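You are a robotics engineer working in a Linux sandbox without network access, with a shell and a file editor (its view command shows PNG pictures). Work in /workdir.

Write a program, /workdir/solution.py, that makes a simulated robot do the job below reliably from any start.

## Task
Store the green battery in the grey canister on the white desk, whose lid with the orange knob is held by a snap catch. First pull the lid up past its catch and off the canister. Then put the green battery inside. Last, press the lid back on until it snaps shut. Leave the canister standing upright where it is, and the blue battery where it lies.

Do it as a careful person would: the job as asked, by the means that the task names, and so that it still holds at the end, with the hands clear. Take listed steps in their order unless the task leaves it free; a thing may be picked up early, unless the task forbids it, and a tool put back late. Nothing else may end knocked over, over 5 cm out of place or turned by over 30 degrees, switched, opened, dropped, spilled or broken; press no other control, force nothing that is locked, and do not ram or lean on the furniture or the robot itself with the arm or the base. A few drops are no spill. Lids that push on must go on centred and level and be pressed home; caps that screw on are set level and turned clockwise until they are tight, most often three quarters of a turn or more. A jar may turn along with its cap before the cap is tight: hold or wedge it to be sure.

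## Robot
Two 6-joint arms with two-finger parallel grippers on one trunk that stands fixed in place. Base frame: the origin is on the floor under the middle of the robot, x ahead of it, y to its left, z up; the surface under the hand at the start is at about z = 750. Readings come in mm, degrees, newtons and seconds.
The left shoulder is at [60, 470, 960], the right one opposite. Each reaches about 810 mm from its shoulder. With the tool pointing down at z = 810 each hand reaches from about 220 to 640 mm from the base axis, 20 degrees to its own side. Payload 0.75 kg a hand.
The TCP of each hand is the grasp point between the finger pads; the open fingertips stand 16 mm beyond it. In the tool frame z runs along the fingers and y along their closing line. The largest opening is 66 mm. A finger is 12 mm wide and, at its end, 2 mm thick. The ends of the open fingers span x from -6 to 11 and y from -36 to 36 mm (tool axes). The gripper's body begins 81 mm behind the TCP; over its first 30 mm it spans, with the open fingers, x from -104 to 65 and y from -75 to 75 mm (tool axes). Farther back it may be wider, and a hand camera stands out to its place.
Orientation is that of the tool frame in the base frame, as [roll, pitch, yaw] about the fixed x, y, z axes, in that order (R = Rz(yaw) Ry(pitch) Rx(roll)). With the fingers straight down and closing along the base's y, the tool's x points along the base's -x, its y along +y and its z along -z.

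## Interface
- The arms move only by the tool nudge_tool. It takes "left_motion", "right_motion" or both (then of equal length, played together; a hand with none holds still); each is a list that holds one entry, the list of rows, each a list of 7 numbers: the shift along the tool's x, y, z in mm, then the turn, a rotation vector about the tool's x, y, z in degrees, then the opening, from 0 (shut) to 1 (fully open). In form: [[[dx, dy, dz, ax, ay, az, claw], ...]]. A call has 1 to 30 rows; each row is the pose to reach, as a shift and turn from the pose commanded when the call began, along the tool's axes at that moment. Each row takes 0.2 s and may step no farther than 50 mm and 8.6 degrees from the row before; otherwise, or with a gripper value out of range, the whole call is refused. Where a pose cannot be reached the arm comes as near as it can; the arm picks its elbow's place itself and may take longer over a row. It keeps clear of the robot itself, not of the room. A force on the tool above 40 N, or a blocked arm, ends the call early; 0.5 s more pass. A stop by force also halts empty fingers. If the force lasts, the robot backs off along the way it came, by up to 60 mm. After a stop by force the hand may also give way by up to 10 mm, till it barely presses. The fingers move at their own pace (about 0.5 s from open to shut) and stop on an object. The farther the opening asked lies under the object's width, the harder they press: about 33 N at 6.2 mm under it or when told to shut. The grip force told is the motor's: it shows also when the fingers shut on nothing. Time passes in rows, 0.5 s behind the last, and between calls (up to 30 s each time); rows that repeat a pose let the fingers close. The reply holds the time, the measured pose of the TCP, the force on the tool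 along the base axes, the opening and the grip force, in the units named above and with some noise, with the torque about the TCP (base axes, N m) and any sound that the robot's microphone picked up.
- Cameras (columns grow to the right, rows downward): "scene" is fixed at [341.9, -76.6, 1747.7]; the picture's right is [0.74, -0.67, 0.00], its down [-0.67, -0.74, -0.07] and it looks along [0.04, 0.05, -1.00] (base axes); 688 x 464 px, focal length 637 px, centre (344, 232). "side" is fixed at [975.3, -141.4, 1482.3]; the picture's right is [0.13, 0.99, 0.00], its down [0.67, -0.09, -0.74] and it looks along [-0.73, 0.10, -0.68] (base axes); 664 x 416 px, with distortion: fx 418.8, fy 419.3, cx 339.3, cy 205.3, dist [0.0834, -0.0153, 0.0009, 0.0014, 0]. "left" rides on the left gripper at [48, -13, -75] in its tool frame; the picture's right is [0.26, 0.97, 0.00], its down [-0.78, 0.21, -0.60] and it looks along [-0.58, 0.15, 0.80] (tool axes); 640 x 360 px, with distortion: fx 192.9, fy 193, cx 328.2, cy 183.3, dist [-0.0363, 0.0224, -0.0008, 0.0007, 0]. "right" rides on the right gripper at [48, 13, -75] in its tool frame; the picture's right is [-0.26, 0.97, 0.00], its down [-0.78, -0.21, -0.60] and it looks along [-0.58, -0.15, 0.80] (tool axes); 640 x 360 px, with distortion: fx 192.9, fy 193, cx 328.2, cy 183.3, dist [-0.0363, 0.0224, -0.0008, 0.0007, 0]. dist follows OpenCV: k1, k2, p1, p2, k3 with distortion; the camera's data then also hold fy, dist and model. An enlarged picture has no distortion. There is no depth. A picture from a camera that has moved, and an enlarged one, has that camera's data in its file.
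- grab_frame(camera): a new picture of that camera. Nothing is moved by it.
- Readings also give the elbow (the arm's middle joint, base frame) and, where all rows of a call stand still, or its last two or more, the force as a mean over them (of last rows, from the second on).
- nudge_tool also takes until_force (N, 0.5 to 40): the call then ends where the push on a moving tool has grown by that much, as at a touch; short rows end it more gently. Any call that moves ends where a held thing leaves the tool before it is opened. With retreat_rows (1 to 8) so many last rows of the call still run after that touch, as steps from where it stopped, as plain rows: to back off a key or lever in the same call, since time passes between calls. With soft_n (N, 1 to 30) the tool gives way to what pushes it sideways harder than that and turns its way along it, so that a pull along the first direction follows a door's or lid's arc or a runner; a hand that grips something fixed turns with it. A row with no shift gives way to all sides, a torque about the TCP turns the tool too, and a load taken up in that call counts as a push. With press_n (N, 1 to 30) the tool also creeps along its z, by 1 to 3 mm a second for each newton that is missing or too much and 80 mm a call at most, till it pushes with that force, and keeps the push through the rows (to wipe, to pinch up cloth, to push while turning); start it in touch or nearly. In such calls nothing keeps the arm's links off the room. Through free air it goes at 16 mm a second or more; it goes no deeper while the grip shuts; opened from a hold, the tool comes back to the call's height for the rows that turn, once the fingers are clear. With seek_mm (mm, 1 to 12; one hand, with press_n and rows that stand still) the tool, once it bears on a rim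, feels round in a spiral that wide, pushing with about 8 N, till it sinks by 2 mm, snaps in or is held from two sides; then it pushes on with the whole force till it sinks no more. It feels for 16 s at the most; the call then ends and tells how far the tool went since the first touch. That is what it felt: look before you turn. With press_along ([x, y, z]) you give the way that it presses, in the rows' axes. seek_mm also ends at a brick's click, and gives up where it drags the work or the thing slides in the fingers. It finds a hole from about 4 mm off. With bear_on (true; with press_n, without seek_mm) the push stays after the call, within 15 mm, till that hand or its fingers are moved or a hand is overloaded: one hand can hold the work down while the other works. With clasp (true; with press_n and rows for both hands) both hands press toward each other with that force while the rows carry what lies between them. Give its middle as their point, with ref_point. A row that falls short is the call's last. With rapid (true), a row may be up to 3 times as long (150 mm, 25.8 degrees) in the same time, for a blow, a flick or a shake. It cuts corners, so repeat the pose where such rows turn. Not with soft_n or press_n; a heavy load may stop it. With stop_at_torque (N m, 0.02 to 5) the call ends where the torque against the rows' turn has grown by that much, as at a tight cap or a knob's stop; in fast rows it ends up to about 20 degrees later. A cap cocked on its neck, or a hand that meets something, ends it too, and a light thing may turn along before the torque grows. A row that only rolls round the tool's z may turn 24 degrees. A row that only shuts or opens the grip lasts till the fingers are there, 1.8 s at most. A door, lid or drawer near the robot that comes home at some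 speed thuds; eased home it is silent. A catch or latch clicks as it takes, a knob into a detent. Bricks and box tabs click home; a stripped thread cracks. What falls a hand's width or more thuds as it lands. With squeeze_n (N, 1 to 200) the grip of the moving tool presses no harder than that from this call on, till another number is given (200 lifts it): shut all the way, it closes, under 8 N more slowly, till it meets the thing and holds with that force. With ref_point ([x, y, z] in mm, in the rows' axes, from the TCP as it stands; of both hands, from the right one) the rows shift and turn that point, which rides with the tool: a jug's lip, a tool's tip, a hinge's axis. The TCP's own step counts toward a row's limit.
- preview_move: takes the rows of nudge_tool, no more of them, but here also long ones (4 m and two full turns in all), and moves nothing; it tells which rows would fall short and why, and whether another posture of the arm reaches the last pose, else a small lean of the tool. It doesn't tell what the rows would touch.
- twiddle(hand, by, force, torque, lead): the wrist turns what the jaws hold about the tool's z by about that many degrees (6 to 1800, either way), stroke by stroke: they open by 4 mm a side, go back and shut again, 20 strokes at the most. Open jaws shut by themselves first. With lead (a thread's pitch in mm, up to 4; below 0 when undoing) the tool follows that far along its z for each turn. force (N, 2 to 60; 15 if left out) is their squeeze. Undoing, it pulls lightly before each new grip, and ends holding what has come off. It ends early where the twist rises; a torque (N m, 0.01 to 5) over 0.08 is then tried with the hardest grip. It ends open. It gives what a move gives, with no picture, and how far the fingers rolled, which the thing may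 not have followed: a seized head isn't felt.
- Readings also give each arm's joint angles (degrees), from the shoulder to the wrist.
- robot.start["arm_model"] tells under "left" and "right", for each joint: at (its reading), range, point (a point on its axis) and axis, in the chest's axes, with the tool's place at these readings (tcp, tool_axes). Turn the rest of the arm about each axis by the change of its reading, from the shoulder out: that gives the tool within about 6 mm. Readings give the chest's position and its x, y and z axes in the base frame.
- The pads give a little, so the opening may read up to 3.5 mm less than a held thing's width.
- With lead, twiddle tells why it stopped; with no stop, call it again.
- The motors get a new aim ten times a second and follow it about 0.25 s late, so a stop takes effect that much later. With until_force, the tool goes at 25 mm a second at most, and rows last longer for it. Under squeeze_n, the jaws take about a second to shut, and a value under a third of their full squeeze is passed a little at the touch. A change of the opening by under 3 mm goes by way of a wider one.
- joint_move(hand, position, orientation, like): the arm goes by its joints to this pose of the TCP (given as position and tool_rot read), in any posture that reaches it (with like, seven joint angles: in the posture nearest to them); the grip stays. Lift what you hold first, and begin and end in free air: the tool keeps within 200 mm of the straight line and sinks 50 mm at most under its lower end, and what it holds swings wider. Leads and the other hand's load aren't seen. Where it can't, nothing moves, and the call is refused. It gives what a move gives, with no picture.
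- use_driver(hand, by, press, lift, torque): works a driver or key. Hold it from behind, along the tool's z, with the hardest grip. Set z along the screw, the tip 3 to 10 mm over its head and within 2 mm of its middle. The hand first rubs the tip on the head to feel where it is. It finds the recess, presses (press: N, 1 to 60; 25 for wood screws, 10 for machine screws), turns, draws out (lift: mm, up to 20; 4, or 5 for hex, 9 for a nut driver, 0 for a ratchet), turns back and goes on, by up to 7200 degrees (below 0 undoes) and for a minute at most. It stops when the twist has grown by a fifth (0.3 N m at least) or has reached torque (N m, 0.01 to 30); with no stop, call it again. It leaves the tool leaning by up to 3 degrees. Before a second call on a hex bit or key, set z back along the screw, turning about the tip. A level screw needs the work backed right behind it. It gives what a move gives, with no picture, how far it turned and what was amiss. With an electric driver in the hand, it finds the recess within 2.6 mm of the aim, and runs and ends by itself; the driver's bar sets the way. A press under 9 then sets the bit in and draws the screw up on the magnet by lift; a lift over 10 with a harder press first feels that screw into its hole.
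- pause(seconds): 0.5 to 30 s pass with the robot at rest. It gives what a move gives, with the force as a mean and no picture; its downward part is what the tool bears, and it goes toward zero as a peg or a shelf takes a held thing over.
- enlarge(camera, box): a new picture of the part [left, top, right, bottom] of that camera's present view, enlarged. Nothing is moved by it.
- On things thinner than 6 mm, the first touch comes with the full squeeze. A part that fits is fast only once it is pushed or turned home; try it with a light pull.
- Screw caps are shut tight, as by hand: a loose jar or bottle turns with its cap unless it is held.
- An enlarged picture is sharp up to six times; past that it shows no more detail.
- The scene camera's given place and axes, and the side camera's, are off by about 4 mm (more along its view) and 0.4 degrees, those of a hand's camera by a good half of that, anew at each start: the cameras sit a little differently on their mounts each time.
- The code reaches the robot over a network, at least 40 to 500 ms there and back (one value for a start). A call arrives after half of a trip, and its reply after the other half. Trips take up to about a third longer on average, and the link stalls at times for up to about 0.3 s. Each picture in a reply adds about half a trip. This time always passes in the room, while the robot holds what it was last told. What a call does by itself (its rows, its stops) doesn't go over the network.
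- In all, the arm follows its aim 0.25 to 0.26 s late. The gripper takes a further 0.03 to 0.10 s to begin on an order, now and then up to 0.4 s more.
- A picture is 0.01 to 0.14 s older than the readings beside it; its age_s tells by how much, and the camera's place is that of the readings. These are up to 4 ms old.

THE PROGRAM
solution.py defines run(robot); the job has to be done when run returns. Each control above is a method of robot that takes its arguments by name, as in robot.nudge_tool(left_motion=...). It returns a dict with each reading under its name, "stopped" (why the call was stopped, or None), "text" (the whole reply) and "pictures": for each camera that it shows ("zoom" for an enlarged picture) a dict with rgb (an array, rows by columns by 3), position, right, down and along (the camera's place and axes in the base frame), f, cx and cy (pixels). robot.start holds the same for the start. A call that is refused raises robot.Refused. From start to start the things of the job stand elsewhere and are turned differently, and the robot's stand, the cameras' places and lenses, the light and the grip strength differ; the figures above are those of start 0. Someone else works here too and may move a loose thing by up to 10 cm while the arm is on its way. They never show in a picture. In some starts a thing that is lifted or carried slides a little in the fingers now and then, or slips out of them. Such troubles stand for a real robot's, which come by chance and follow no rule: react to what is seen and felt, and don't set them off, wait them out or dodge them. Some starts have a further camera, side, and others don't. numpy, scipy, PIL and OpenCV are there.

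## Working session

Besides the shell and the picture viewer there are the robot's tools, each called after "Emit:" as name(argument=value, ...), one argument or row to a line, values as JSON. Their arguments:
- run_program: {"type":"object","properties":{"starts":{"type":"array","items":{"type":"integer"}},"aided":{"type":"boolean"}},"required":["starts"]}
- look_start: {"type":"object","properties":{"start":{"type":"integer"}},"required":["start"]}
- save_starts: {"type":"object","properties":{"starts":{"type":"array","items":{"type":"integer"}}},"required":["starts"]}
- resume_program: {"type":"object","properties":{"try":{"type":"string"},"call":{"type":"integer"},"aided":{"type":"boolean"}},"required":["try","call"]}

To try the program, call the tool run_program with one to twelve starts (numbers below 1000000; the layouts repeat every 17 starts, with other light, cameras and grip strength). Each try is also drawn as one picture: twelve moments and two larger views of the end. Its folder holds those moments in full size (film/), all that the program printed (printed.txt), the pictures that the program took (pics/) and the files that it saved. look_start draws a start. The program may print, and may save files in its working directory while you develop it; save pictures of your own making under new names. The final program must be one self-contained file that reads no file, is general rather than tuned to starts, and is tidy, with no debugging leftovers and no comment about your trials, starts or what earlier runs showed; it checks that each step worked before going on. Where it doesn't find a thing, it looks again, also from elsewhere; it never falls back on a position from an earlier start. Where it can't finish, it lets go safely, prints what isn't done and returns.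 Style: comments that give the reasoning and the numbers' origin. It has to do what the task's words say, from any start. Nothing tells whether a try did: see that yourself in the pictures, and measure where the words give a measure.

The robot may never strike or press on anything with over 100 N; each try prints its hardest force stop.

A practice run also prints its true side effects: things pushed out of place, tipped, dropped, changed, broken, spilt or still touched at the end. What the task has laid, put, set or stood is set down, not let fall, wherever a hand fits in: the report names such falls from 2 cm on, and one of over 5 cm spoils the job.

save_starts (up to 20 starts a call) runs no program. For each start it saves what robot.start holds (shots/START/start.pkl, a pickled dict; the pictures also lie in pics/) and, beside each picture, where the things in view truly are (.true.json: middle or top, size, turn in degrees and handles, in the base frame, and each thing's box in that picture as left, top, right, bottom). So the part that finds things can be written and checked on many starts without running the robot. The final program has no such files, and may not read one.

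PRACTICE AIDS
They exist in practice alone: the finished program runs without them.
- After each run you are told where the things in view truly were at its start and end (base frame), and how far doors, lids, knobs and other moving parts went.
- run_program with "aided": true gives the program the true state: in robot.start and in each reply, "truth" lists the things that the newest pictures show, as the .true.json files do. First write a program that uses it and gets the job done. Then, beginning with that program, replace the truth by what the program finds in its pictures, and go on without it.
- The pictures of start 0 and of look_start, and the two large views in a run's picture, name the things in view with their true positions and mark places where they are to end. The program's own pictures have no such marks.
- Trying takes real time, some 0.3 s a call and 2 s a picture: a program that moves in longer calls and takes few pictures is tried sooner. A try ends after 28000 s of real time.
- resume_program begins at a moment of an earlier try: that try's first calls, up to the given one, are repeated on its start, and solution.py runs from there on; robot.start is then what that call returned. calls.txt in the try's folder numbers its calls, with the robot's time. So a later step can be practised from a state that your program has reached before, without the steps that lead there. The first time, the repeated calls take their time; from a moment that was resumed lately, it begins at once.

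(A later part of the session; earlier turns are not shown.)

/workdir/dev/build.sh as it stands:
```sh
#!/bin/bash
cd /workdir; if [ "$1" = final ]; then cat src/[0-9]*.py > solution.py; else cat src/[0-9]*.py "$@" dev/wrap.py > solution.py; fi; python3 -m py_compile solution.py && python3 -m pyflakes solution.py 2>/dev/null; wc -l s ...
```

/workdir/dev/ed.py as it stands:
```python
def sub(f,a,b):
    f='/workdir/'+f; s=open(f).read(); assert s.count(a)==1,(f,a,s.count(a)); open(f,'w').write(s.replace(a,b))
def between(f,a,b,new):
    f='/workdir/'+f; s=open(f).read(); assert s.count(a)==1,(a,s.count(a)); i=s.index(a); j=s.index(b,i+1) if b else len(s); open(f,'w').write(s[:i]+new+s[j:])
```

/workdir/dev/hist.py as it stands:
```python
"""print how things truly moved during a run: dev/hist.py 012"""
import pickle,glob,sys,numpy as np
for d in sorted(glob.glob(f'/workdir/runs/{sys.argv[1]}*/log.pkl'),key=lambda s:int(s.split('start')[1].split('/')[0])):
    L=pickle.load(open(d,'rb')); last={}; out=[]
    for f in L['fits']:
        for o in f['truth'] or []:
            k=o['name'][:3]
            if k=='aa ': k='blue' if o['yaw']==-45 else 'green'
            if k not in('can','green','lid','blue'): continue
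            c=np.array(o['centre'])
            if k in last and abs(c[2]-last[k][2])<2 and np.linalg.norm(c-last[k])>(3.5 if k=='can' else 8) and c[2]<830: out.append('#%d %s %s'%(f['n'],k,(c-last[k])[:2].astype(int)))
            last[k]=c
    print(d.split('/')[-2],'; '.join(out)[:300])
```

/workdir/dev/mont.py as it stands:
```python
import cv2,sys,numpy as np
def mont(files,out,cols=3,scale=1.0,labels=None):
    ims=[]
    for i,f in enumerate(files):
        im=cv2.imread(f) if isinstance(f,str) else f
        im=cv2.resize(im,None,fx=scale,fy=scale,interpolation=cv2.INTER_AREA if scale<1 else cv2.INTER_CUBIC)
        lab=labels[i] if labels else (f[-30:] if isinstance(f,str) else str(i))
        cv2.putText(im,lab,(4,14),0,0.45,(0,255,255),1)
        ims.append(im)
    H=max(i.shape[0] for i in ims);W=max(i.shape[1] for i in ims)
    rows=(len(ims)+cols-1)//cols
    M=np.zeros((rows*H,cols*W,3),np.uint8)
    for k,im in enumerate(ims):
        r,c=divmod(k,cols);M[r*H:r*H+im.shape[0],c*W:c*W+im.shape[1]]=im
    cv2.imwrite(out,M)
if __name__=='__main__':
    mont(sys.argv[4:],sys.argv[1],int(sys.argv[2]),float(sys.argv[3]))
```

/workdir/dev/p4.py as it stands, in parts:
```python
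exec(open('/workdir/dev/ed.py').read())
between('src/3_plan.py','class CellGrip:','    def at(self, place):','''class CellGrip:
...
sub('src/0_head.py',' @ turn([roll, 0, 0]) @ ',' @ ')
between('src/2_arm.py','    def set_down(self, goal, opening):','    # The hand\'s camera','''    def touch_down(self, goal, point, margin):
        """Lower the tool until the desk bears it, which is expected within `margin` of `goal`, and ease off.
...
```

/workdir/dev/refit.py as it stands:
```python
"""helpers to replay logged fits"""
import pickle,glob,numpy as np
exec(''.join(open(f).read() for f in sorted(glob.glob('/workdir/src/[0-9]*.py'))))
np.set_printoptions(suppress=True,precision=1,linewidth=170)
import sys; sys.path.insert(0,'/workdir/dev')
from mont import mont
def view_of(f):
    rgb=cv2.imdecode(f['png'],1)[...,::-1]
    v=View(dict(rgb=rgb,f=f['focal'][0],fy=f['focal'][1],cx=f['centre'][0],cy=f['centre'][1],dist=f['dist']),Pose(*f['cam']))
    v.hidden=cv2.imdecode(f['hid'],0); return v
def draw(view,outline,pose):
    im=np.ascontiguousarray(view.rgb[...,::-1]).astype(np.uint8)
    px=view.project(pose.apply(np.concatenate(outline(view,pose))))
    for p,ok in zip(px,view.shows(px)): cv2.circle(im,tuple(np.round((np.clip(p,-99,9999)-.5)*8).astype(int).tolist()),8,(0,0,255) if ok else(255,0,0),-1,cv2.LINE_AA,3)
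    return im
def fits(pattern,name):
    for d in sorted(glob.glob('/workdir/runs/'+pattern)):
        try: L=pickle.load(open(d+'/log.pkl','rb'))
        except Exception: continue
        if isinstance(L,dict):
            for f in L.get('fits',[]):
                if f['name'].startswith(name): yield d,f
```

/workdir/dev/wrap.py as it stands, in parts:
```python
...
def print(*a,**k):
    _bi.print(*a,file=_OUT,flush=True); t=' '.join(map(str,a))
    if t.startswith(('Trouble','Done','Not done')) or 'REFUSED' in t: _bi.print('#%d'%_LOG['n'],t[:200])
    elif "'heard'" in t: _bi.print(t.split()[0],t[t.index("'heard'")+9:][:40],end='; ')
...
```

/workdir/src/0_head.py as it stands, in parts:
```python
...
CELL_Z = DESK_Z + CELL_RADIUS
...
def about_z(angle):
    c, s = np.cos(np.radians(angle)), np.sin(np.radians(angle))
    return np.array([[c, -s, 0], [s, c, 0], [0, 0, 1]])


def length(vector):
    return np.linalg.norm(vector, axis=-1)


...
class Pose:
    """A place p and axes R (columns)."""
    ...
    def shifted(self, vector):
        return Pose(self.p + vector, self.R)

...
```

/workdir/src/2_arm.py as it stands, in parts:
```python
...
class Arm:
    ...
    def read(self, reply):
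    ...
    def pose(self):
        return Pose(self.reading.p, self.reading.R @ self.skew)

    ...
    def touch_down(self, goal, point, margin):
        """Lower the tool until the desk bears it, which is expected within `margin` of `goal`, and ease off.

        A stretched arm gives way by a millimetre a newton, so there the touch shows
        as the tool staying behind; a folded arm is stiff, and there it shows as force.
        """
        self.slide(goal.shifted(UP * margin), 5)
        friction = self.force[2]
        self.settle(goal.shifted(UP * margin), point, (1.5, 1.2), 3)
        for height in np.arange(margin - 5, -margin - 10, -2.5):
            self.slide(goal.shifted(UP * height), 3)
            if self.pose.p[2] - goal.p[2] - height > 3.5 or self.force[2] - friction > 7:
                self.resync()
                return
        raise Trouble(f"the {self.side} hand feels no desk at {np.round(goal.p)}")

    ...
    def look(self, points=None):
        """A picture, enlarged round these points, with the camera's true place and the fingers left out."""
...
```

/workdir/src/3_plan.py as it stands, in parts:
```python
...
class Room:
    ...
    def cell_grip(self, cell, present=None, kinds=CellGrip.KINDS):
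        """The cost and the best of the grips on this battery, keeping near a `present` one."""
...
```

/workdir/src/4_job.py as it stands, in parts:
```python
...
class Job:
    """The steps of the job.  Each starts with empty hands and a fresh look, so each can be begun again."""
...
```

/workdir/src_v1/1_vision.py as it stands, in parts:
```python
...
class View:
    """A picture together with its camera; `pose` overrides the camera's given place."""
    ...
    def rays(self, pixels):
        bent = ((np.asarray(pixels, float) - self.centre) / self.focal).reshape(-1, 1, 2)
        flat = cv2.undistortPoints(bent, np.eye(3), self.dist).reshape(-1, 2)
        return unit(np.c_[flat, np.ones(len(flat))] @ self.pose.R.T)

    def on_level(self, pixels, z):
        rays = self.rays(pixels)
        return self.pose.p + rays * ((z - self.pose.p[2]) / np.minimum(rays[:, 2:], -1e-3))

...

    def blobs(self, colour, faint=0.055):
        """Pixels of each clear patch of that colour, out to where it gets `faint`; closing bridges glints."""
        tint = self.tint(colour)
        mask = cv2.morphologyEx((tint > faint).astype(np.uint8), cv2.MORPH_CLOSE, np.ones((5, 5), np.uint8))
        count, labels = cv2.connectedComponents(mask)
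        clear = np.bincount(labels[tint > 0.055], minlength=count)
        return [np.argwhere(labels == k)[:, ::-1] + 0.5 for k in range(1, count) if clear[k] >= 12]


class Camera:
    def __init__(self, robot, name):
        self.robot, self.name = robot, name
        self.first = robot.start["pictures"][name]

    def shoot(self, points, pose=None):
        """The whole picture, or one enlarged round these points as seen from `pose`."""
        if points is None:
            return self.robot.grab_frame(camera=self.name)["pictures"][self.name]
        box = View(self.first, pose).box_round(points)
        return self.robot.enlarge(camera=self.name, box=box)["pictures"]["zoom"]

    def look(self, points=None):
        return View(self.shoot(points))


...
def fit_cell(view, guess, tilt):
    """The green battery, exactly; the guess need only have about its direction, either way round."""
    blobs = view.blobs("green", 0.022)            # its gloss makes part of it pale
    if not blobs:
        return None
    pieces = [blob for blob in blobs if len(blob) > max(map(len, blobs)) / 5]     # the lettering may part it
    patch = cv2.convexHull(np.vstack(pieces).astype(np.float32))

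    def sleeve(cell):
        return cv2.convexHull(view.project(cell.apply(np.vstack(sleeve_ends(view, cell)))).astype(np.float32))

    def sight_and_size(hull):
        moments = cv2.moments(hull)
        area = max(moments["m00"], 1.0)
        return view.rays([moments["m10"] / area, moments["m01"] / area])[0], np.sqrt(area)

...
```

Emit:
run_program(
  starts=[0,1,4,9,13,7330,10494],
  aided=true,
)

```text
start 0: the program ran to its end; ended at 139 s after 97 calls; force stops 0; side effects: canister tipped; canister was pushed out of place; picture: runs/023_start0/film.png
truly, at the start (base frame, mm): canister middle [433.0, -62.0, 817.0], turned -67.0 degrees; aa battery middle [592.0, -67.0, 757.0], turned -172.0 degrees; lid middle [433.0, -62.0, 893.0], turned -67.0 degrees; aa battery middle [259.0, -290.0, 757.0], turned -45.0 degrees
truly, at the end (base frame, mm): canister middle [410.0, -42.0, 804.0], turned -74.0 degrees; aa battery middle [588.0, -66.0, 757.0], turned -150.0 degrees; lid middle [485.0, -20.0, 805.0], turned -73.0 degrees; jewellery tree middle [798.0, 69.0, 873.0], turned -69.0 degrees; aa battery middle [259.0, -290.0, 757.0], turned -45.0 degrees; esc key middle [811.0, -455.0, 763.0], slid to -0.0 (shut 0.0, open 2.0)
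truly, parts that move: esc key slides from 0 (shut) to 2 (open) mm: -0 at the start, -0 to -0 on the way, -0 at the end

 48 70 want z 10.8 along -4.0: lift [9.2 2.6 9.4] [-12.3 -54.1  12.9] sh 0.85 50.3 | mv [9.3 2.7 9.3] [-12.4 -54.1  13.2] sh 0.87 50.0 | 
 20 20 want z 10.3 along 11.9: lift z 14.7 y 5.7 along 11.6 ang 19 sh 0.24 w 12.9 | mv z 15.7 y 5.6 along 12.0 ang 18 sh 0.27 w 12.9 | #59 'pop'}; 
 20 0 want z 10.3 along 14.7: lift z 14.4 y -0.5 along 15.1 ang 16 sh 0.87 w 12.9 | mv z 14.7 y -0.6 along 15.2 ang 16 sh 0.87 w 12.9 |

start 1: the program ran to its end; ended at 109 s after 79 calls; force stops 0; side effects: none; picture: runs/023_start1/film.png
truly, at the start (base frame, mm): canister middle [294.0, -88.0, 817.0], turned 63.0 degrees; aa battery middle [521.0, 36.0, 757.0], turned -81.0 degrees; lid middle [294.0, -88.0, 893.0], turned 63.0 degrees; aa battery middle [231.0, -192.0, 757.0], turned -45.0 degrees
truly, at the end (base frame, mm): canister middle [294.0, -88.0, 817.0], turned 63.0 degrees; aa battery middle [522.0, 39.0, 757.0], turned -113.0 degrees; lid middle [294.0, -88.0, 893.0], turned 63.0 degrees; jewellery tree middle [869.0, 69.0, 873.0], turned -69.0 degrees; aa battery middle [231.0, -192.0, 757.0], turned -45.0 degrees

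 44 -20 want z 10.8 along 8.5: lift z 10.8 y 2.9 along 5.3 ang 49 sh 0.91 w 12.9 | mv z 10.9 y 3.0 along 5.2 ang 49 sh 0.91 w 12.9 | TROUBLE the hand camera does not show the green battery

 36 -10 want z 10.8 along 11.6: lift z 17.8 y 1.0 along 6.3 ang 34 sh 0.65 w 12.9 | mv z 15.3 y 0.7 along 5.7 ang 32 sh 0.81 w 12.9 |

start 4: the program ran to its end; ended at 154 s after 99 calls; force stops 0; side effects: none; picture: runs/023_start4/film.png
truly, at the start (base frame, mm): canister middle [383.0, -63.0, 817.0], turned 46.0 degrees; aa battery middle [562.0, 39.0, 757.0], turned -162.0 degrees; lid middle [383.0, -63.0, 893.0], turned 46.0 degrees; aa battery middle [337.0, -165.0, 757.0], turned -45.0 degrees
truly, at the end (base frame, mm): canister middle [383.0, -63.0, 817.0], turned 46.0 degrees; aa battery middle [569.0, 37.0, 757.0], turned -164.0 degrees; lid middle [383.0, -63.0, 893.0], turned 46.0 degrees; aa battery middle [337.0, -165.0, 757.0], turned -45.0 degrees; jewellery tree middle [869.0, 140.0, 873.0], turned -69.0 degrees

 40 90 want z 10.8 along -1.8: lift [ 8.   0.1 11.3] [ -1.2 -57.    1.5] sh 0.87 49.0 | mv [ 8.   0.1 11.3] [ -1.2 -57.    1.5] sh 0.85 49.0 | 
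 40 90 want z 10.8 along -1.8: lift [ 6.5  0.1 12.3] [-0.1 57.  -0.6] sh 0.92 48.8 | mv [ 6.7  0.1 12.4] [ -0.1 -57.    0.3] sh 0.94 48.8 | 
 40 90 want z 10.8 along -1.8: lift [ 6.7  0.2 11.2] [-0.7 57.   0. ] sh 0.93 48.8 | mv [ 6.7  0.2 11.2] [-0.7 57.   0.1] sh 0.94 48.8 |

start 9: the program ran to its end; ended at 162 s after 103 calls; force stops 0; side effects: none; picture: runs/023_start9/film.png
truly, at the start (base frame, mm): canister middle [315.0, -18.0, 817.0], turned -149.0 degrees; aa battery middle [557.0, 107.0, 757.0], turned -113.0 degrees; lid middle [315.0, -18.0, 893.0], turned -149.0 degrees; aa battery middle [202.0, -163.0, 757.0], turned -45.0 degrees
truly, at the end (base frame, mm): canister middle [315.0, -18.0, 817.0], turned -149.0 degrees; aa battery middle [556.0, 101.0, 757.0], turned -102.0 degrees; jewellery tree middle [834.0, 104.0, 873.0], turned -69.0 degrees; lid middle [315.0, -18.0, 893.0], turned -149.0 degrees; aa battery middle [202.0, -163.0, 757.0], turned -45.0 degrees

 40 10 want z 10.8 along 10.8: lift z 10.7 y -1.0 along 11.1 ang 40 sh 1.00 w 13.0 | mv z 10.7 y -1.0 along 11.0 ang 40 sh 1.00 w 13.0 | 
 40 0 want z 10.8 along 12.2: lift z 11.0 y -0.5 along 11.0 ang 39 sh 1.00 w 13.0 | mv z 11.0 y -0.6 along 10.9 ang 39 sh 1.00 w 13.0 | 
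 40 0 want z 10.8 along 12.2: lift z 10.4 y -0.9 along 12.4 ang 38 sh 1.00 w 13.0 | mv z 10.4 y -0.9 along 12.4 ang 38 sh 1.00 w 13.0 |

start 13: the program ran to its end; ended at 109 s after 98 calls; force stops 0; side effects: none; picture: runs/023_start13/film.png
truly, at the start (base frame, mm): canister middle [328.0, -89.0, 817.0], turned 129.0 degrees; aa battery middle [518.0, -49.0, 757.0], turned 111.0 degrees; lid middle [328.0, -89.0, 893.0], turned 129.0 degrees; aa battery middle [328.0, -246.0, 757.0], turned -45.0 degrees
truly, at the end (base frame, mm): canister middle [328.0, -89.0, 817.0], turned 129.0 degrees; aa battery middle [527.0, -45.0, 757.0], turned 100.0 degrees; lid middle [328.0, -89.0, 893.0], turned 129.0 degrees; aa battery middle [328.0, -246.0, 757.0], turned -45.0 degrees; jewellery tree middle [869.0, 69.0, 873.0], turned -69.0 degrees

 40 -10 want z 10.8 along 10.8: lift z 11.2 y 0.5 along 10.7 ang 39 sh 1.00 w 12.8 | mv z 11.4 y 0.5 along 10.8 ang 39 sh 1.00 w 13.0 | 
 40 0 want z 10.8 along 12.2: lift z 10.9 y 0.5 along 11.9 ang 40 sh 1.00 w 13.0 | mv z 11.0 y 0.5 along 12.4 ang 38 sh 1.00 w 13.0 | 
 40 0 want z 10.8 along 12.2: lift z 16.0 y 0.6 along 9.6 ang 39 sh 1.00 w 13.0 | mv z 16.2 y 0.6 along 9.3 ang 40 sh 1.00 w 13.0 |

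start 7330: the program ran to its end; ended at 119 s after 108 calls; force stops 0; side effects: none; picture: runs/023_start7330/film.png
truly, at the start (base frame, mm): canister middle [236.0, 65.0, 817.0], turned -177.0 degrees; aa battery middle [308.0, 289.0, 757.0], turned 76.0 degrees
truly, at the end (base frame, mm): canister middle [236.0, 65.0, 817.0], turned -177.0 degrees; aa battery middle [317.0, 287.0, 757.0], turned 78.0 degrees; lid middle [236.0, 65.0, 893.0], turned -177.0 degrees; aa battery middle [305.0, -12.0, 757.0], turned 0.0 degrees; jewellery tree middle [466.0, 663.0, 873.0], turned -24.0 degrees

 40 0 want z 10.8 along 12.2: lift z 11.2 y 0.0 along 14.6 ang 32 sh 0.93 w 13.2 | mv z 11.1 y -0.1 along 14.6 ang 32 sh 0.93 w 13.2 | 
 40 0 want z 10.8 along 12.2: lift z 11.2 y -0.0 along 14.6 ang 31 sh 0.93 w 13.2 | mv z 11.0 y -0.1 along 14.5 ang 31 sh 0.93 w 13.2 | 
 40 0 want z 10.8 along 12.2: lift z 11.0 y -0.1 along 14.7 ang 32 sh 0.93 w 13.2 | mv z 10.9 y -0.1 along 14.7 ang 32 sh 0.90 w 13.2 |

start 10494: the program ran to its end; ended at 126 s after 103 calls; force stops 0; side effects: none; picture: runs/023_start10494/film.png
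truly, at the start (base frame, mm): canister middle [327.0, -132.0, 817.0], turned 21.0 degrees; aa battery middle [531.0, -57.0, 757.0], turned -14.0 degrees; lid middle [327.0, -132.0, 893.0], turned 21.0 degrees; aa battery middle [353.0, -313.0, 757.0], turned -45.0 degrees
truly, at the end (base frame, mm): canister middle [327.0, -132.0, 817.0], turned 21.0 degrees; aa battery middle [540.0, -47.0, 757.0], turned -13.0 degrees; lid middle [327.0, -132.0, 893.0], turned 21.0 degrees; aa battery middle [353.0, -313.0, 757.0], turned -45.0 degrees; jewellery tree middle [834.0, 104.0, 873.0], turned -69.0 degrees

 40 0 want z 10.8 along 12.2: lift z 10.2 y 0.1 along 13.7 ang 38 sh 1.00 w 13.1 | mv z 10.0 y 0.2 along 13.5 ang 38 sh 1.00 w 13.1 | 
 40 0 want z 10.8 along 12.2: lift z 10.9 y 0.4 along 12.8 ang 36 sh 1.00 w 13.1 | mv z 11.2 y 0.2 along 12.7 ang 38 sh 1.00 w 13.1 | 
 40 0 want z 10.8 along 12.2: lift z 10.0 y 0.2 along 13.1 ang 38 sh 1.00 w 13.1 | mv z 10.4 y 0.0 along 12.9 ang 38 sh 1.00 w 13.1 |
```

```bash
cd /workdir && cat > dev/tr.sh <<'EOF'
#!/bin/bash
# condensed trace: run first last
awk -v a=$2 -v b=$3 '{n=substr($1,2)+0; if ($1 !~ /^#/) n=last; last=n; if (n>=a && n<=b) print}' /workdir/runs/$1/trace.txt | sed -E 's/ d \[[^]]*\]//' | grep -v "fit \(cell\|lid\|rim\|fingers\).*share [0-9.]* $" | sed -E 's/fit .*share [0-9.]*//; s/\| lid[^|]*//' | cut -c1-175
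EOF
chmod +x dev/tr.sh; dev/tr.sh 023_start0 36 72; grep -h touch runs/023_start{13,1,7330,9}/trace.txt | sed 's/F \[[^]]*\]//' | cut -c1-150
```

```text
#37 touch [1.2 1.2 2.8] F [ 3.3  2.2 -0.3] lag,Fz [(-1.2, 5.9), (-0.8, 6.9), (1.7, 5.0), (3.3, 5.2), (5.1, 9.1)]
#38 grip right (63,) -> 63.3
#38 t54 << set_down [599.  -71.  767.3]
#39 t56 << choose_grip right 26 28 fall 42.0 slant 20 [599.  -71.  767.3] [38. 59. 52. -4. 42. 16.]
#42 t62  can [433, -62, 817] t0 y-67 | aa  [591, -74, 757] t71 y-172 
#42 t62 << level [591.2 -74.3 756.3] skew [ 2.1 -0.5 -1.7]
#42 t62 << choose_grip right 26 20 fall 44.0 slant 20 [591.2 -74.3 756.3] [37. 64. 43. -2. 54. 14.]
#43 settle True rounds 0 [ 0.4 -0.1  1.6] -> [ 0.4 -0.1  1.6] [ 0.  -0.2  0.1] q [37. 62. 43. -2. 56. 14.]
#44 t66 << level [590.9 -74.3 757.1] skew [ 2.2 -0.7 -1.7]
#46 settle True rounds 1 [2.  1.5 4.3] -> [ 0.8  0.8 -0.5] [ 0.1 -0.1  0. ] q [37. 64. 42. -2. 55. 14.]
#48 touch [0.1 0.6 3.9] F [12.5  9.5  0.7] lag,Fz [(-2.3, 1.6), (1.6, 3.3), (4.2, 4.8), (-0.5, 3.8), (3.7, 8.9)]
#49 grip right (0,) -> 12.9
#51 t74  can [433, -62, 817] t0 y-67 | aa  [588, -73, 785] t71 y-151 
#55 t80  can [448, -53, 828] t15 y-67 | aa  [594, -71, 807] t72 y-152 
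#57 settle True rounds 1 [ 3.3 -1.6  4. ] -> [-0.   0.8  0.9] [ 0.1 -0.1 -0.1] q [37. 62. 42. -2. 56. 14.]
#59 nudge_tool {'heard': 'pop'}
#63 touch [-0.1  1.6  3.9] F [ 4.8  4.1 -1. ] lag,Fz [(0.6, 4.5), (-2.3, 4.3), (-1.0, 4.0), (1.3, 5.1), (3.7, 7.3)]
#64 grip right (34.0,) -> 34.0
#64 t90 << set_down [590.6 -73.1 757. ]
#65 t92 << choose_grip right 76 48 fall inf slant 70 [590.6 -73.1 757. ] [ 26.  64.  53.  56.  45. -84.]
#68 t100  can [410, -42, 804] t89 y-74 | aa  [590, -71, 757] t83 y-151 
#70 t100 << level [598.6 -77.5 767.2] skew [0.2 1.6 0.6]
#70 t100 << choose_grip right 24 24 fall 42.0 slant 0 [598.6 -77.5 767.2] [38. 59. 52. -9. 45. 19.]
#70 t100 << choose_grip right 24 24 fall 42.0 slant 0 [598.6 -77.5 767.2] [38. 59. 52. -9. 45. 19.]
#21 touch [ 1.3  0.7 -0.5]  lag,Fz [(1.9, 5.2), (0.5, 6.2), (0.9, 6.6), (1.7, 7.3), (4.1, 9.5)]
#37 touch [2.9 1.4 0.5]  lag,Fz [(0.5, 5.2), (-1.3, 5.0), (0.8, 6.3), (3.1, 7.5), (5.4, 9.4)]
#53 touch [ 1.8  0.2 -0.4]  lag,Fz [(-2.2, 1.6), (-2.1, 2.6), (1.9, 6.2), (3.0, 5.2), (4.6, 5.2)]
#69 touch [ 2.1  0.8 -0.5]  lag,Fz [(0.4, 5.7), (-1.1, 6.1), (-0.1, 6.6), (2.2, 6.8), (4.5, 7.1)]
#82 touch [2.  0.1 4. ]  lag,Fz [(0.5, 5.5), (0.7, 5.6), (-2.0, 1.1), (-0.1, 4.8), (4.2, 5.1)]
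#96 touch [0.8 0.8 4. ]  lag,Fz [(0.8, 5.6), (1.4, 5.2), (1.6, 4.8), (1.4, 7.4), (3.9, 7.5)]
#24 touch [ 2.7  0.8 -0.2]  lag,Fz [(-1.6, 5.3), (-2.0, 6.7), (1.5, 5.5), (2.9, 2.7), (4.8, 4.1)]
#41 touch [-0.7  1.5 -0.3]  lag,Fz [(0.4, 6.5), (-0.1, 6.9), (2.1, 4.8), (2.3, 7.9), (4.6, 9.7)]
#61 touch [2.8 1.4 5.2]  lag,Fz [(4.5, 5.0), (2.7, 5.4), (1.6, 6.1), (0.9, 4.0), (5.6, 5.3)]
#77 touch [0.6 2.  5.3]  lag,Fz [(0.8, 4.9), (0.3, 5.0), (1.0, 8.1), (3.1, 7.1), (5.1, 9.2)]
#23 touch [ 0.4  0.1 -1.3]  lag,Fz [(-1.5, 6.5), (-0.8, 5.0), (-0.5, 6.8), (-0.2, 7.4), (1.2, 15.2)]
#41 touch [ 1.1 -0.3 -1.5]  lag,Fz [(0.7, 6.9), (0.6, 6.5), (0.3, 7.4), (1.0, 10.2), (3.5, 17.7)]
#55 touch [ 0.6 -0.1 -0.8]  lag,Fz [(-1.8, 6.2), (-1.4, 5.6), (-0.5, 5.9), (0.6, 7.7), (1.7, 14.5)]
#73 touch [ 1.1  0.1 -1. ]  lag,Fz [(1.1, 6.9), (1.3, 5.9), (0.6, 6.6), (1.5, 12.0), (3.9, 18.6)]
#88 touch [ 0.1 -0.3 -0.8]  lag,Fz [(-1.6, 5.4), (-1.0, 3.4), (0.3, 8.0), (1.9, 12.0), (4.2, 22.1)]
#106 touch [ 2.2 -1.  -0.5]  lag,Fz [(0.4, 6.4), (0.7, 6.1), (0.9, 6.6), (2.0, 10.5), (4.4, 17.6)]
#26 touch [0.1 0.3 0.5]  lag,Fz [(1.7, 3.2), (-0.1, 2.9), (0.3, 6.7), (3.0, 7.8), (5.5, 10.7)]
#39 touch [ 1.4 -0.2  8.1]  lag,Fz [(-1.7, 5.8), (-1.2, 4.0), (0.5, 6.2), (1.9, 4.3), (3.6, 4.6)]
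#54 touch [ 1.4 -0.7 -0.3]  lag,Fz [(-2.4, 5.6), (-0.4, 5.5), (0.5, 5.0), (2.1, 5.8), (4.7, 9.9)]
#72 touch [-0.  -3.5 -0.4]  lag,Fz [(-0.7, 3.5), (1.5, 4.8), (-0.1, 5.6), (2.1, 8.7), (4.5, 10.6)]
#85 touch [ 1.5  0.4 -0.4]  lag,Fz [(1.3, 4.0), (0.2, 6.1), (-0.0, 6.0), (2.1, 7.7), (4.7, 10.3)]
#101 touch [ 1.7 -1.7 -0.7]  lag,Fz [(-0.7, 5.7), (-0.0, 6.0), (0.2, 6.0), (2.0, 8.2), (4.2, 9.4)]
```

View /workdir/runs/023_start0/film.png

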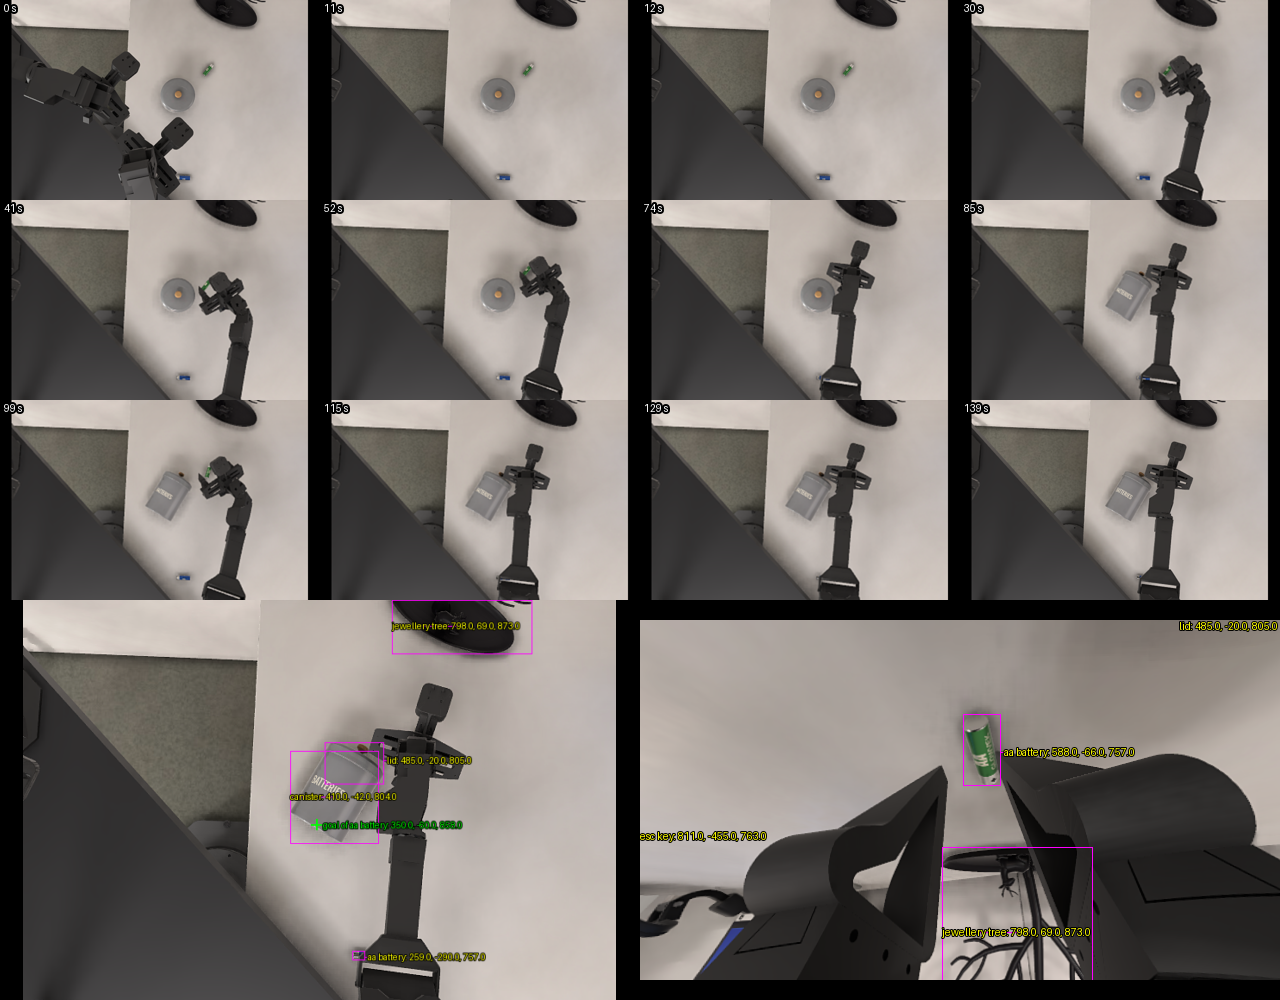

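```bash
cd /workdir && awk '{n=substr($1,2)+0; if (n>=41 && n<=50) print}' runs/023_start1/trace.txt | cut -c1-130; ls runs/023_start1/ | grep "fit_04[4-9]" | tr '\n' ' '; ls runs/023_start1/pics | grep "^04[3-9].*png" | tr '\n' ' '
```

```text
#41 touch [-0.7  1.5 -0.3] F [-5.3 -4.8 -1.1] lag,Fz [(0.4, 6.5), (-0.1, 6.9), (2.1, 4.8), (2.3, 7.9), (4.6, 9.7)]
#42 grip right (34.0,) -> 33.9
#42 t55 << set_down [515.1  38.4 758. ]
#43 t56 << choose_grip right 86 48 fall 41.0 slant -10 [515.1  38.4 758. ] [ 38.  64.  52.  53.  42. -82.]
#45 t58 fit fingers p [1.2 0.7 0.4] d [1.2 0.7 0.4] axis [ 0.  -0.  57.3] share 0.84 can [294, -88, 817] t0 y63 | aa  [527, 37, 75
#46 t58 >> free_hands
#50 t71 << choose_grip right 58 40 fall 41.0 slant -20 [528.4  26.5 757. ] [ 44.  58.  61.  21.  25. -31.]
fit_045_19_fin.jpg 
```

```bash
cd /workdir && ls runs/023_start1/pics | tr '\n' ' ' | sed 's/[0-9a-z_]*\.json //g'; grep -n "grab_frame\|enlarge" runs/023_start1/calls.txt | awk '{printf "%s:%s ",NR,$1}' | sed 's/:[0-9]*:/:/g'
```

```text
000_left.png 000_right.png 000_scene.png 000_side.png 006_scene.png 007_zoom.png 008_scene.png 009_scene.png 011_right.png 014_zoom.png 015_right.png 016_zoom.png 018_zoom.png 032_zoom.png 037_zoom.png 053_zoom.png 054_right.png 060_scene.png 064_zoom.png 065_right.png 066_zoom.png 068_zoom.png 077_zoom.png 082_zoom.png 1:5 2:6 3:7 4:8 5:10 6:12 7:13 8:14 9:16 10:27 11:31 12:45 13:46 14:50 15:53 16:54 17:55 18:57 19:64 20:68 
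```

```bash
cd /workdir && cat > dev/t14.py <<'EOF'
exec(open('dev/refit.py').read())
import json
def load(f):
    d=json.load(open(f+'.json')); d['rgb']=cv2.imread(f+'.png')[...,::-1]; return View(d)
for f in sys.argv[1:]:
    v=load(f)
    for px in v.blobs('green'):
        sight=v.on_level(px.mean(0),CELL_Z)[0]-v.pose.p
        spread=np.linalg.eigvalsh(np.cov(v.rays(px).T))[1:]
        print(f,len(px),px.mean(0),length(sight)*np.sqrt(12*np.maximum(spread,0)),sight)
EOF
python3 dev/t14.py runs/023_start1/pics/054_right runs/023_start1/pics/015_right; python3 dev/mont.py view/a.png 2 1 runs/023_start1/pics/054_right.png runs/023_start1/pics/015_right.png
```

```text
runs/023_start1/pics/054_right 505 [296.   82.4] [10.6 11.8] [ 26.3  87.8 -67.9]
runs/023_start1/pics/054_right 121 [302.4 108.1] [ 4.9 10.3] [ 32.5 112.8 -67.9]
runs/023_start1/pics/054_right 459 [519.8 214.5] [2759.9 7196. ] [-33914.7  57997.2   9824.7]
runs/023_start1/pics/015_right 565 [326.6  89.5] [11.2 19.6] [ 11.  105.3 -65.2]
runs/023_start1/pics/015_right 111 [511.4 211. ] [ 900.5 5265.4] [-32980.1  55330.8  10092.4]
```

View /workdir/view/a.png

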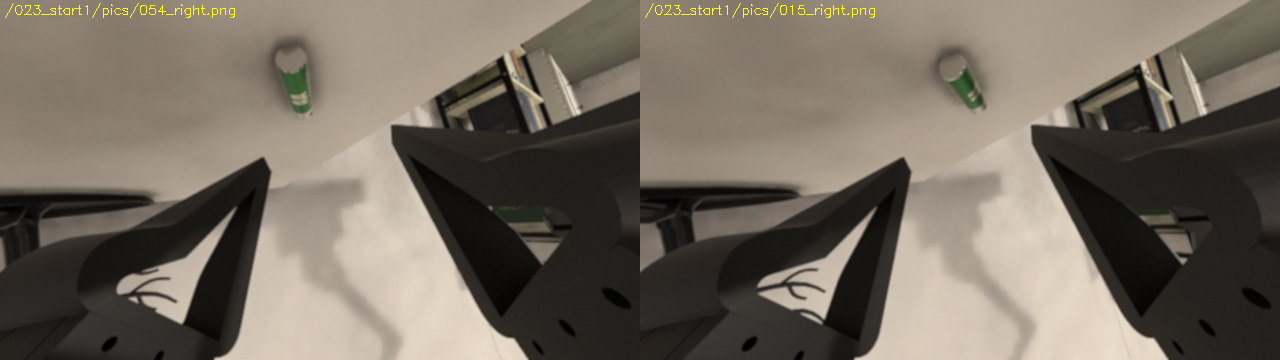

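```bash
cd /workdir && cat > dev/t15.py <<'EOF'
exec(open('dev/refit.py').read())
old={}; exec(''.join(open(f).read() for f in sorted(glob.glob('/workdir/src_v1/[01]*.py'))),old)
seen={}
for d,f in fits('02[0-3]_*','cell'):
    if f['shift']==3.0: seen[d,f['n']]=f
D=[]
for (d,n),f in list(seen.items())[::2]:
    v=view_of(f); g=Pose(*f['guess'])
    a=fit_cell(v,g,f['tilt'])
    v.blobs=lambda *x,v=v:old['View'].blobs(v,*x); b=old['fit_cell'](v,g,f['tilt'])
    if a is None or b is None or length(a.p-b.p)>0.7: print(d,n,a and a.p,b and b.p)
    D.append(1)
print(len(D))
EOF
python3 - <<'EOF'
exec(open('/workdir/dev/ed.py').read())
between('src/1_vision.py','    def blobs(self','\n\nclass Camera','''    def blobs(self, colour, faint=0.055):
        """Pixels of each clear patch of that colour, out to where it gets `faint`, the largest first.

        Glints and lettering part a patch, so pieces within its own width of it belong to it.
        """
        tint = self.tint(colour)
        mask = cv2.morphologyEx((tint > faint).astype(np.uint8), cv2.MORPH_CLOSE, np.ones((5, 5), np.uint8))
        count, labels = cv2.connectedComponents(mask)
        clear = np.bincount(labels[tint > 0.055], minlength=count)
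        pieces = [np.argwhere(labels == k)[:, ::-1] + 0.5 for k in range(1, count) if clear[k] >= 12]
        groups = []
        for piece in sorted(pieces, key=len, reverse=True):
            near = [group for group in groups if length(group[0] - piece.mean(0)).min() < np.sqrt(len(group[0]))]
            if near:
                near[0].append(piece)
            else:
                groups.append([piece])
        return [np.vstack(group) for group in groups]
''')
sub('src/1_vision.py','''    pieces = [blob for blob in blobs if len(blob) > max(map(len, blobs)) / 5]     # the lettering may part it
    patch = cv2.convexHull(np.vstack(pieces).astype(np.float32))
''','''    patch = cv2.convexHull(blobs[0].astype(np.float32))
''')
sub('src/2_arm.py','''            if self.pose.p[2] - goal.p[2] - height > 3.5 or self.force[2] - friction > 7:
''','''            above = self.pose.p[2] - goal.p[2]
            if above - height > np.interp(above, (0, 4), (3, 9)) or self.force[2] - friction > 7:
''')
sub('src/2_arm.py','''as the tool staying behind; a folded arm is stiff, and there it shows as force.
''','''as the tool staying behind; a folded arm is stiff, and there it shows as force.
        The shoulder may stick for up to 7 mm, so an early touch needs more to be believed.
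''')
EOF
time python3 dev/t15.py; python3 dev/t14.py runs/023_start1/pics/054_right
```

```text
71
runs/023_start1/pics/054_right 626 [297.3  87.4] [11.6 20.7] [ 27.3  91.8 -67.9]
runs/023_start1/pics/054_right 459 [519.8 214.5] [2759.9 7196. ] [-33914.7  57997.2   9824.7]
real	0m55.624s
user	1m41.886s
sys	0m6.948s
```

```bash
cd /workdir && for d in runs/020_*; do echo -n "$(basename $d): "; grep -h "choose_grip" $d/trace.txt | head -3 | sed -E 's/.*fall [0-9]+ \[ *([-0-9.]+) +([-0-9.]+).*/(\1,\2)/' | tr '\n' ' '; grep -c ">> take_lid " $d/trace.txt; done; python3 dev/hist.py 012 2>/dev/null | cut -c1-200
cat > dev/x_moved.py <<'EOF'


# Falsify what the fixed cameras tell once per step, as if the thing had been moved after the look.
_rng=np.random.default_rng()
def _off(r): 
    v=about_z(_rng.uniform(0,360))[:,0]*r; _bi.print('off',v[:2],end='; '); return v
_take_lid=Job.take_lid; _todo={'lid':2,'cell':1,'rim':2}
def _take_lid2(s,arm,lean):
    if _todo['lid']:
        _todo['lid']-=1; v=_off(95); s.room.lid=s.room.lid.shifted(v)
        if _todo['lid']: s.room.can=s.room.can+v
    _take_lid(s,arm,lean)
Job.take_lid=_take_lid2
_take_cell=Job.take_cell
def _take_cell2(s):
    if _todo['cell']:
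        _todo['cell']-=1
        for _ in range(9):
            g=s.room.green.shifted(_off(95)); g=Pose(g.p,about_z(_rng.uniform(-40,40))@g.R)
            if s.room.cell_grip(g)[1] and length((g.p-s.room.can)[:2])>130: s.room.green=g; break
    return _take_cell(s)
Job.take_cell=_take_cell2
_mr=Job.measure_rim
def _mr2(s,arm,over):
    if _todo['rim']: _todo['rim']-=1; s.room.can=s.room.can+_off(95)
    _mr(s,arm,over)
Job.measure_rim=_mr2
EOF
dev/build.sh dev/x_moved.py
```

```text
020_start1003: (592.7,-74.5) (597.1,-72.7) 2
020_start10494: (542.6,-55.6) (531.5,-51.8) (404.7,-43.8) 2
020_start20548: (543.6,29.5) (548.2,23.7) 2
020_start2058: (528.9,32.9) (520.7,38.4) 2
020_start30603: (308.4,289.3) (302.3,289.9) 2
020_start3112: (525.6,25.8) (520.9,38.5) 2
020_start4167: (593.5,-33.9) (586.2,-39.8) 2
020_start5221: (600.7,-45.5) (586.8,-40.1) 2
020_start6276: (309.1,294.3) (302.,289.) 2
020_start7330: (302.9,302.5) (301.7,290.7) (302.8,302.2) 2
020_start8385: (564.7,39.6) (563.7,41.) (439.6,126.3) 2
020_start9439: (558.9,41.1) (563.5,41.5) (453.2,120.2) 2
012_start0 #57 can [-35 -12]; #176 green [ 21 -16]; #180 can [-4 -2]; #275 green [-36  40]; #280 can [-5  6]
012_start2 #155 green [ 29 -15]; #165 can [1 4]
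012_start4 #76 green [-97  46]; #171 green [10 -5]; #174 green [11 -7]; #330 lid [-21 -39]
012_start6 
012_start7 
012_start9 #105 can [ 5 -3]
012_start10 
012_start12 
012_start13 #203 green [-23  12]; #251 can [-3  8]; #251 green [-1  9]
012_start14 #136 can [-2 -3]
012_start15 #171 can [-2  3]; #226 green [ 22 -12]
012_start16 
1523 solution.py
```

Emit:
run_program(
  starts=[0,1,6,9,12,15],
  aided=true,
)

```text
start 0: the program ran to its end; ended at 290 s after 194 calls; force stops 0; side effects: none; picture: runs/024_start0/film.png
truly, at the start (base frame, mm): canister middle [433.0, -62.0, 817.0], turned -67.0 degrees; aa battery middle [592.0, -67.0, 757.0], turned -172.0 degrees; lid middle [433.0, -62.0, 893.0], turned -67.0 degrees; aa battery middle [259.0, -290.0, 757.0], turned -45.0 degrees
truly, at the end (base frame, mm): canister middle [436.0, -60.0, 817.0], turned -66.0 degrees; aa battery middle [440.0, -54.0, 761.0], turned -128.0 degrees; aa battery middle [259.0, -290.0, 757.0], turned -45.0 degrees; lid middle [436.0, -60.0, 893.0], turned -68.0 degrees
truly, parts that move: ctrl key slides from 0 (shut) to 2 (open) mm: -0 at the start, -0 to -0 on the way, -0 at the end; shift key slides from 0 (shut) to 2 (open) mm: -0 at the start, -0 to -0 on the way, -0 at the end; caps key slides from 0 (shut) to 2 (open) mm: -0 at the start, -0 to -0 on the way, -0 at the end; tab key slides from 0 (shut) to 2 (open) mm: -0 at the start, -0 to -0 on the way, -0 at the end; esc key slides from 0 (shut) to 2 (open) mm: -0 at the start, -0 to -0 on the way, -0 at the end; alt key slides from 0 (shut) to 2 (open) mm: -0 at the start, -0 to -0 on the way, -0 at the end; one key slides from 0 (shut) to 2 (open) mm: -0 at the start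, -0 to -0 on the way, -0 at the end; letter a key slides from 0 (shut) to 2 (open) mm: -0 at the start, -0 to -0 on the way, -0 at the end
off [ 87.2 -37.7]; #13 Trouble: the hand camera does not show the lid.
off [33.7 88.8]; #22 Trouble: the right arm does not reach [468.  28. 968.].
#41 'pop'}; off [ -9.1 -94.6]; #80 Trouble: the hand camera does not show the green battery.
#106 Trouble: the right arm's move ended early: the battery slipped out of the fingers.
off [-93.2  18.5]; off [-95.   -2.1]; #186 'snap'}; #194 Done: the green battery is in the canister and the lid has snapped shut.

start 1: the program ran to its end; ended at 547 s after 374 calls; force stops 1, the hardest at 40 N; side effects: none; picture: runs/024_start1/film.png
truly, at the start (base frame, mm): canister middle [294.0, -88.0, 817.0], turned 63.0 degrees; aa battery middle [521.0, 36.0, 757.0], turned -81.0 degrees; lid middle [294.0, -88.0, 893.0], turned 63.0 degrees; aa battery middle [231.0, -192.0, 757.0], turned -45.0 degrees
truly, at the end (base frame, mm): canister middle [293.0, -89.0, 817.0], turned 63.0 degrees; aa battery middle [466.0, -140.0, 757.0], turned 88.0 degrees; aa battery middle [231.0, -192.0, 757.0], turned -45.0 degrees; lid middle [374.0, -290.0, 772.0], turned 33.0 degrees
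off [49.8 80.9]; #13 Trouble: the hand camera does not show the lid.
#16 Trouble: the right arm's move ended early: stopped in row 4 (right hand): the force on the tool passed its limit at 40 N (the readings are from after the stop); the commanded pose is now the measured 
off [ 17.6 -93.4]; #27 Trouble: the hand camera does not show the lid.
#46 'pop'}; off [ 83.8 -44.7]; #76 Trouble: the hand camera does not show the green battery.
#96 Trouble: the right arm does not reach [520.  24. 760.].
#120 Trouble: the left arm's move ended early: the battery slipped out of the fingers.
#154 Trouble: the left arm does not reach [ 442. -101.  762.].
#202 Trouble: the left arm does not reach [ 442. -101.  760.].
#248 Trouble: the left arm does not reach [ 442. -101.  760.].
#296 Trouble: the left arm does not reach [ 442. -101.  760.].
off [ 66.4 -68. ]; #372 Trouble: the right arm's move ended early: the battery slipped out of the fingers.
#374 Not done: the green battery is not in the canister; the lid is not snapped back on.

start 6: the program ran to its end; ended at 226 s after 169 calls; force stops 1, the hardest at 40 N; side effects: none; picture: runs/024_start6/film.png
truly, at the start (base frame, mm): canister middle [469.0, 57.0, 817.0], turned -174.0 degrees; aa battery middle [582.0, 136.0, 757.0], turned 134.0 degrees; lid middle [469.0, 57.0, 893.0], turned -174.0 degrees; aa battery middle [337.0, -166.0, 757.0], turned -45.0 degrees
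truly, at the end (base frame, mm): canister middle [471.0, 57.0, 817.0], turned -175.0 degrees; aa battery middle [459.0, 66.0, 761.0], turned 132.0 degrees; aa battery middle [337.0, -166.0, 757.0], turned -45.0 degrees; lid middle [471.0, 57.0, 893.0], turned -175.0 degrees
off [93.2 18.5]; #10 Trouble: the right arm does not reach [550.  74. 968.].
off [  9.  -94.6]; #17 Trouble: the left arm does not reach [467. -37. 968.].
#36 'pop'}; off [-5.7 94.8]; #67 Trouble: the hand camera does not show the green battery.
off [74.9 58.4]; off [94.  13.9]; #120 Trouble: the left arm's move ended early: stopped in row 4 (left hand): the force on the tool passed its limit at 40 N (the readings are from after the stop); the commanded pose is now the measured on
#165 'snap'}; #169 Done: the green battery is in the canister and the lid has snapped shut.

start 9: the program ran to its end; ended at 283 s after 160 calls; force stops 0; side effects: none; picture: runs/024_start9/film.png
truly, at the start (base frame, mm): canister middle [315.0, -18.0, 817.0], turned -149.0 degrees; aa battery middle [557.0, 107.0, 757.0], turned -113.0 degrees; lid middle [315.0, -18.0, 893.0], turned -149.0 degrees; aa battery middle [202.0, -163.0, 757.0], turned -45.0 degrees
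truly, at the end (base frame, mm): canister middle [317.0, -13.0, 817.0], turned -150.0 degrees; aa battery middle [319.0, -10.0, 761.0], turned -69.0 degrees; aa battery middle [202.0, -163.0, 757.0], turned -45.0 degrees; lid middle [317.0, -13.0, 893.0], turned -149.0 degrees
off [93.7 15.9]; #10 Trouble: the right arm does not reach [416.  -2. 968.].
off [ 87.4 -37.2]; #33 'pop'}; off [ 83.6 -45. ]; #67 Trouble: the hand camera does not show the green battery.
off [-88.4  34.7]; off [-85.5  41.4]; #152 'snap'}; #160 Done: the green battery is in the canister and the lid has snapped shut.

start 12: the program ran to its end; ended at 228 s after 164 calls; force stops 0; side effects: none; picture: runs/024_start12/film.png
truly, at the start (base frame, mm): canister middle [337.0, 0.0, 817.0], turned 5.0 degrees; aa battery middle [547.0, 20.0, 757.0], turned -176.0 degrees; lid middle [337.0, 0.0, 893.0], turned 5.0 degrees; aa battery middle [333.0, -169.0, 757.0], turned -45.0 degrees
truly, at the end (base frame, mm): canister middle [340.0, 6.0, 817.0], turned 5.0 degrees; aa battery middle [335.0, 9.0, 761.0], turned 117.0 degrees; lid middle [340.0, 6.0, 893.0], turned 5.0 degrees; aa battery middle [333.0, -169.0, 757.0], turned -45.0 degrees
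truly, parts that move: ctrl key slides from 0 (shut) to 2 (open) mm: -0 at the start, -0 to -0 on the way, -0 at the end; caps key slides from 0 (shut) to 2 (open) mm: -0 at the start, -0 to -0 on the way, -0 at the end; esc key slides from 0 (shut) to 2 (open) mm: -0 at the start, -0 to -0 on the way, -0 at the end; tab key slides from 0 (shut) to 2 (open) mm: -0 at the start, -0 to -0 on the way, -0 at the end; shift key slides from 0 (shut) to 2 (open) mm: -0 at the start, -0 to -0 on the way, -0 at the end; one key slides from 0 (shut) to 2 (open) mm: -0 at the start, -0 to -0 on the way, -0 at the end; letter q key slides from 0 (shut) to 2 (open) mm: -0 at the start, -0 to -0 on the way, -0 at the end; letter a key slides from 0 (shut) to 2 (open) mm: -0 at the start, -0 to -0 on the way, -0 at the end
off [ 30.  -90.1]; #13 Trouble: the hand camera does not show the lid.
off [-94.3  11.7]; #39 'pop'}; off [-40.8 -85.8]; #73 Trouble: the hand camera does not show the green battery.
off [76.1 56.9]; off [-81.3 -49.1]; #156 'snap'}; #164 Done: the green battery is in the canister and the lid has snapped shut.

start 15: the program ran to its end; ended at 305 s after 228 calls; force stops 0; side effects: none; picture: runs/024_start15/film.png
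truly, at the start (base frame, mm): canister middle [327.0, -106.0, 817.0], turned 113.0 degrees; aa battery middle [452.0, -33.0, 757.0], turned -112.0 degrees; lid middle [327.0, -106.0, 893.0], turned 113.0 degrees; aa battery middle [258.0, -244.0, 757.0], turned -45.0 degrees
truly, at the end (base frame, mm): canister middle [334.0, -105.0, 817.0], turned 113.0 degrees; aa battery middle [334.0, -101.0, 761.0], turned 60.0 degrees; lid middle [334.0, -105.0, 893.0], turned 114.0 degrees; aa battery middle [258.0, -244.0, 757.0], turned -45.0 degrees
truly, parts that move: ctrl key slides from 0 (shut) to 2 (open) mm: -0 at the start, -0 to -0 on the way, -0 at the end; shift key slides from 0 (shut) to 2 (open) mm: -0 at the start, -0 to -0 on the way, -0 at the end; caps key slides from 0 (shut) to 2 (open) mm: -0 at the start, -0 to -0 on the way, -0 at the end; alt key slides from 0 (shut) to 2 (open) mm: -0 at the start, -0 to -0 on the way, -0 at the end; tab key slides from 0 (shut) to 2 (open) mm: -0 at the start, -0 to -0 on the way, -0 at the end; letter z key slides from 0 (shut) to 2 (open) mm: -0 at the start, -0 to -0 on the way, -0 at the end; esc key slides from 0 (shut) to 2 (open) mm: -0 at the start, -0 to -0 on the way, -0 at the end; letter a key slides from 0 (shut) to 2 (open) mm: -0 at the start, -0 to -0 on the way, -0 at the end
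off [ 82.3 -47.5]; off [-46.8 -82.7]; off [81.  49.7]; #60 Trouble: the hand camera does not show the green battery.
off [-84.6 -43.3]; #126 Trouble: the hand camera does not show the canister's rim.
off [-67.5  66.8]; off [-46.6  82.8]; #220 'snap'}; #228 Done: the green battery is in the canister and the lid has snapped shut.
```

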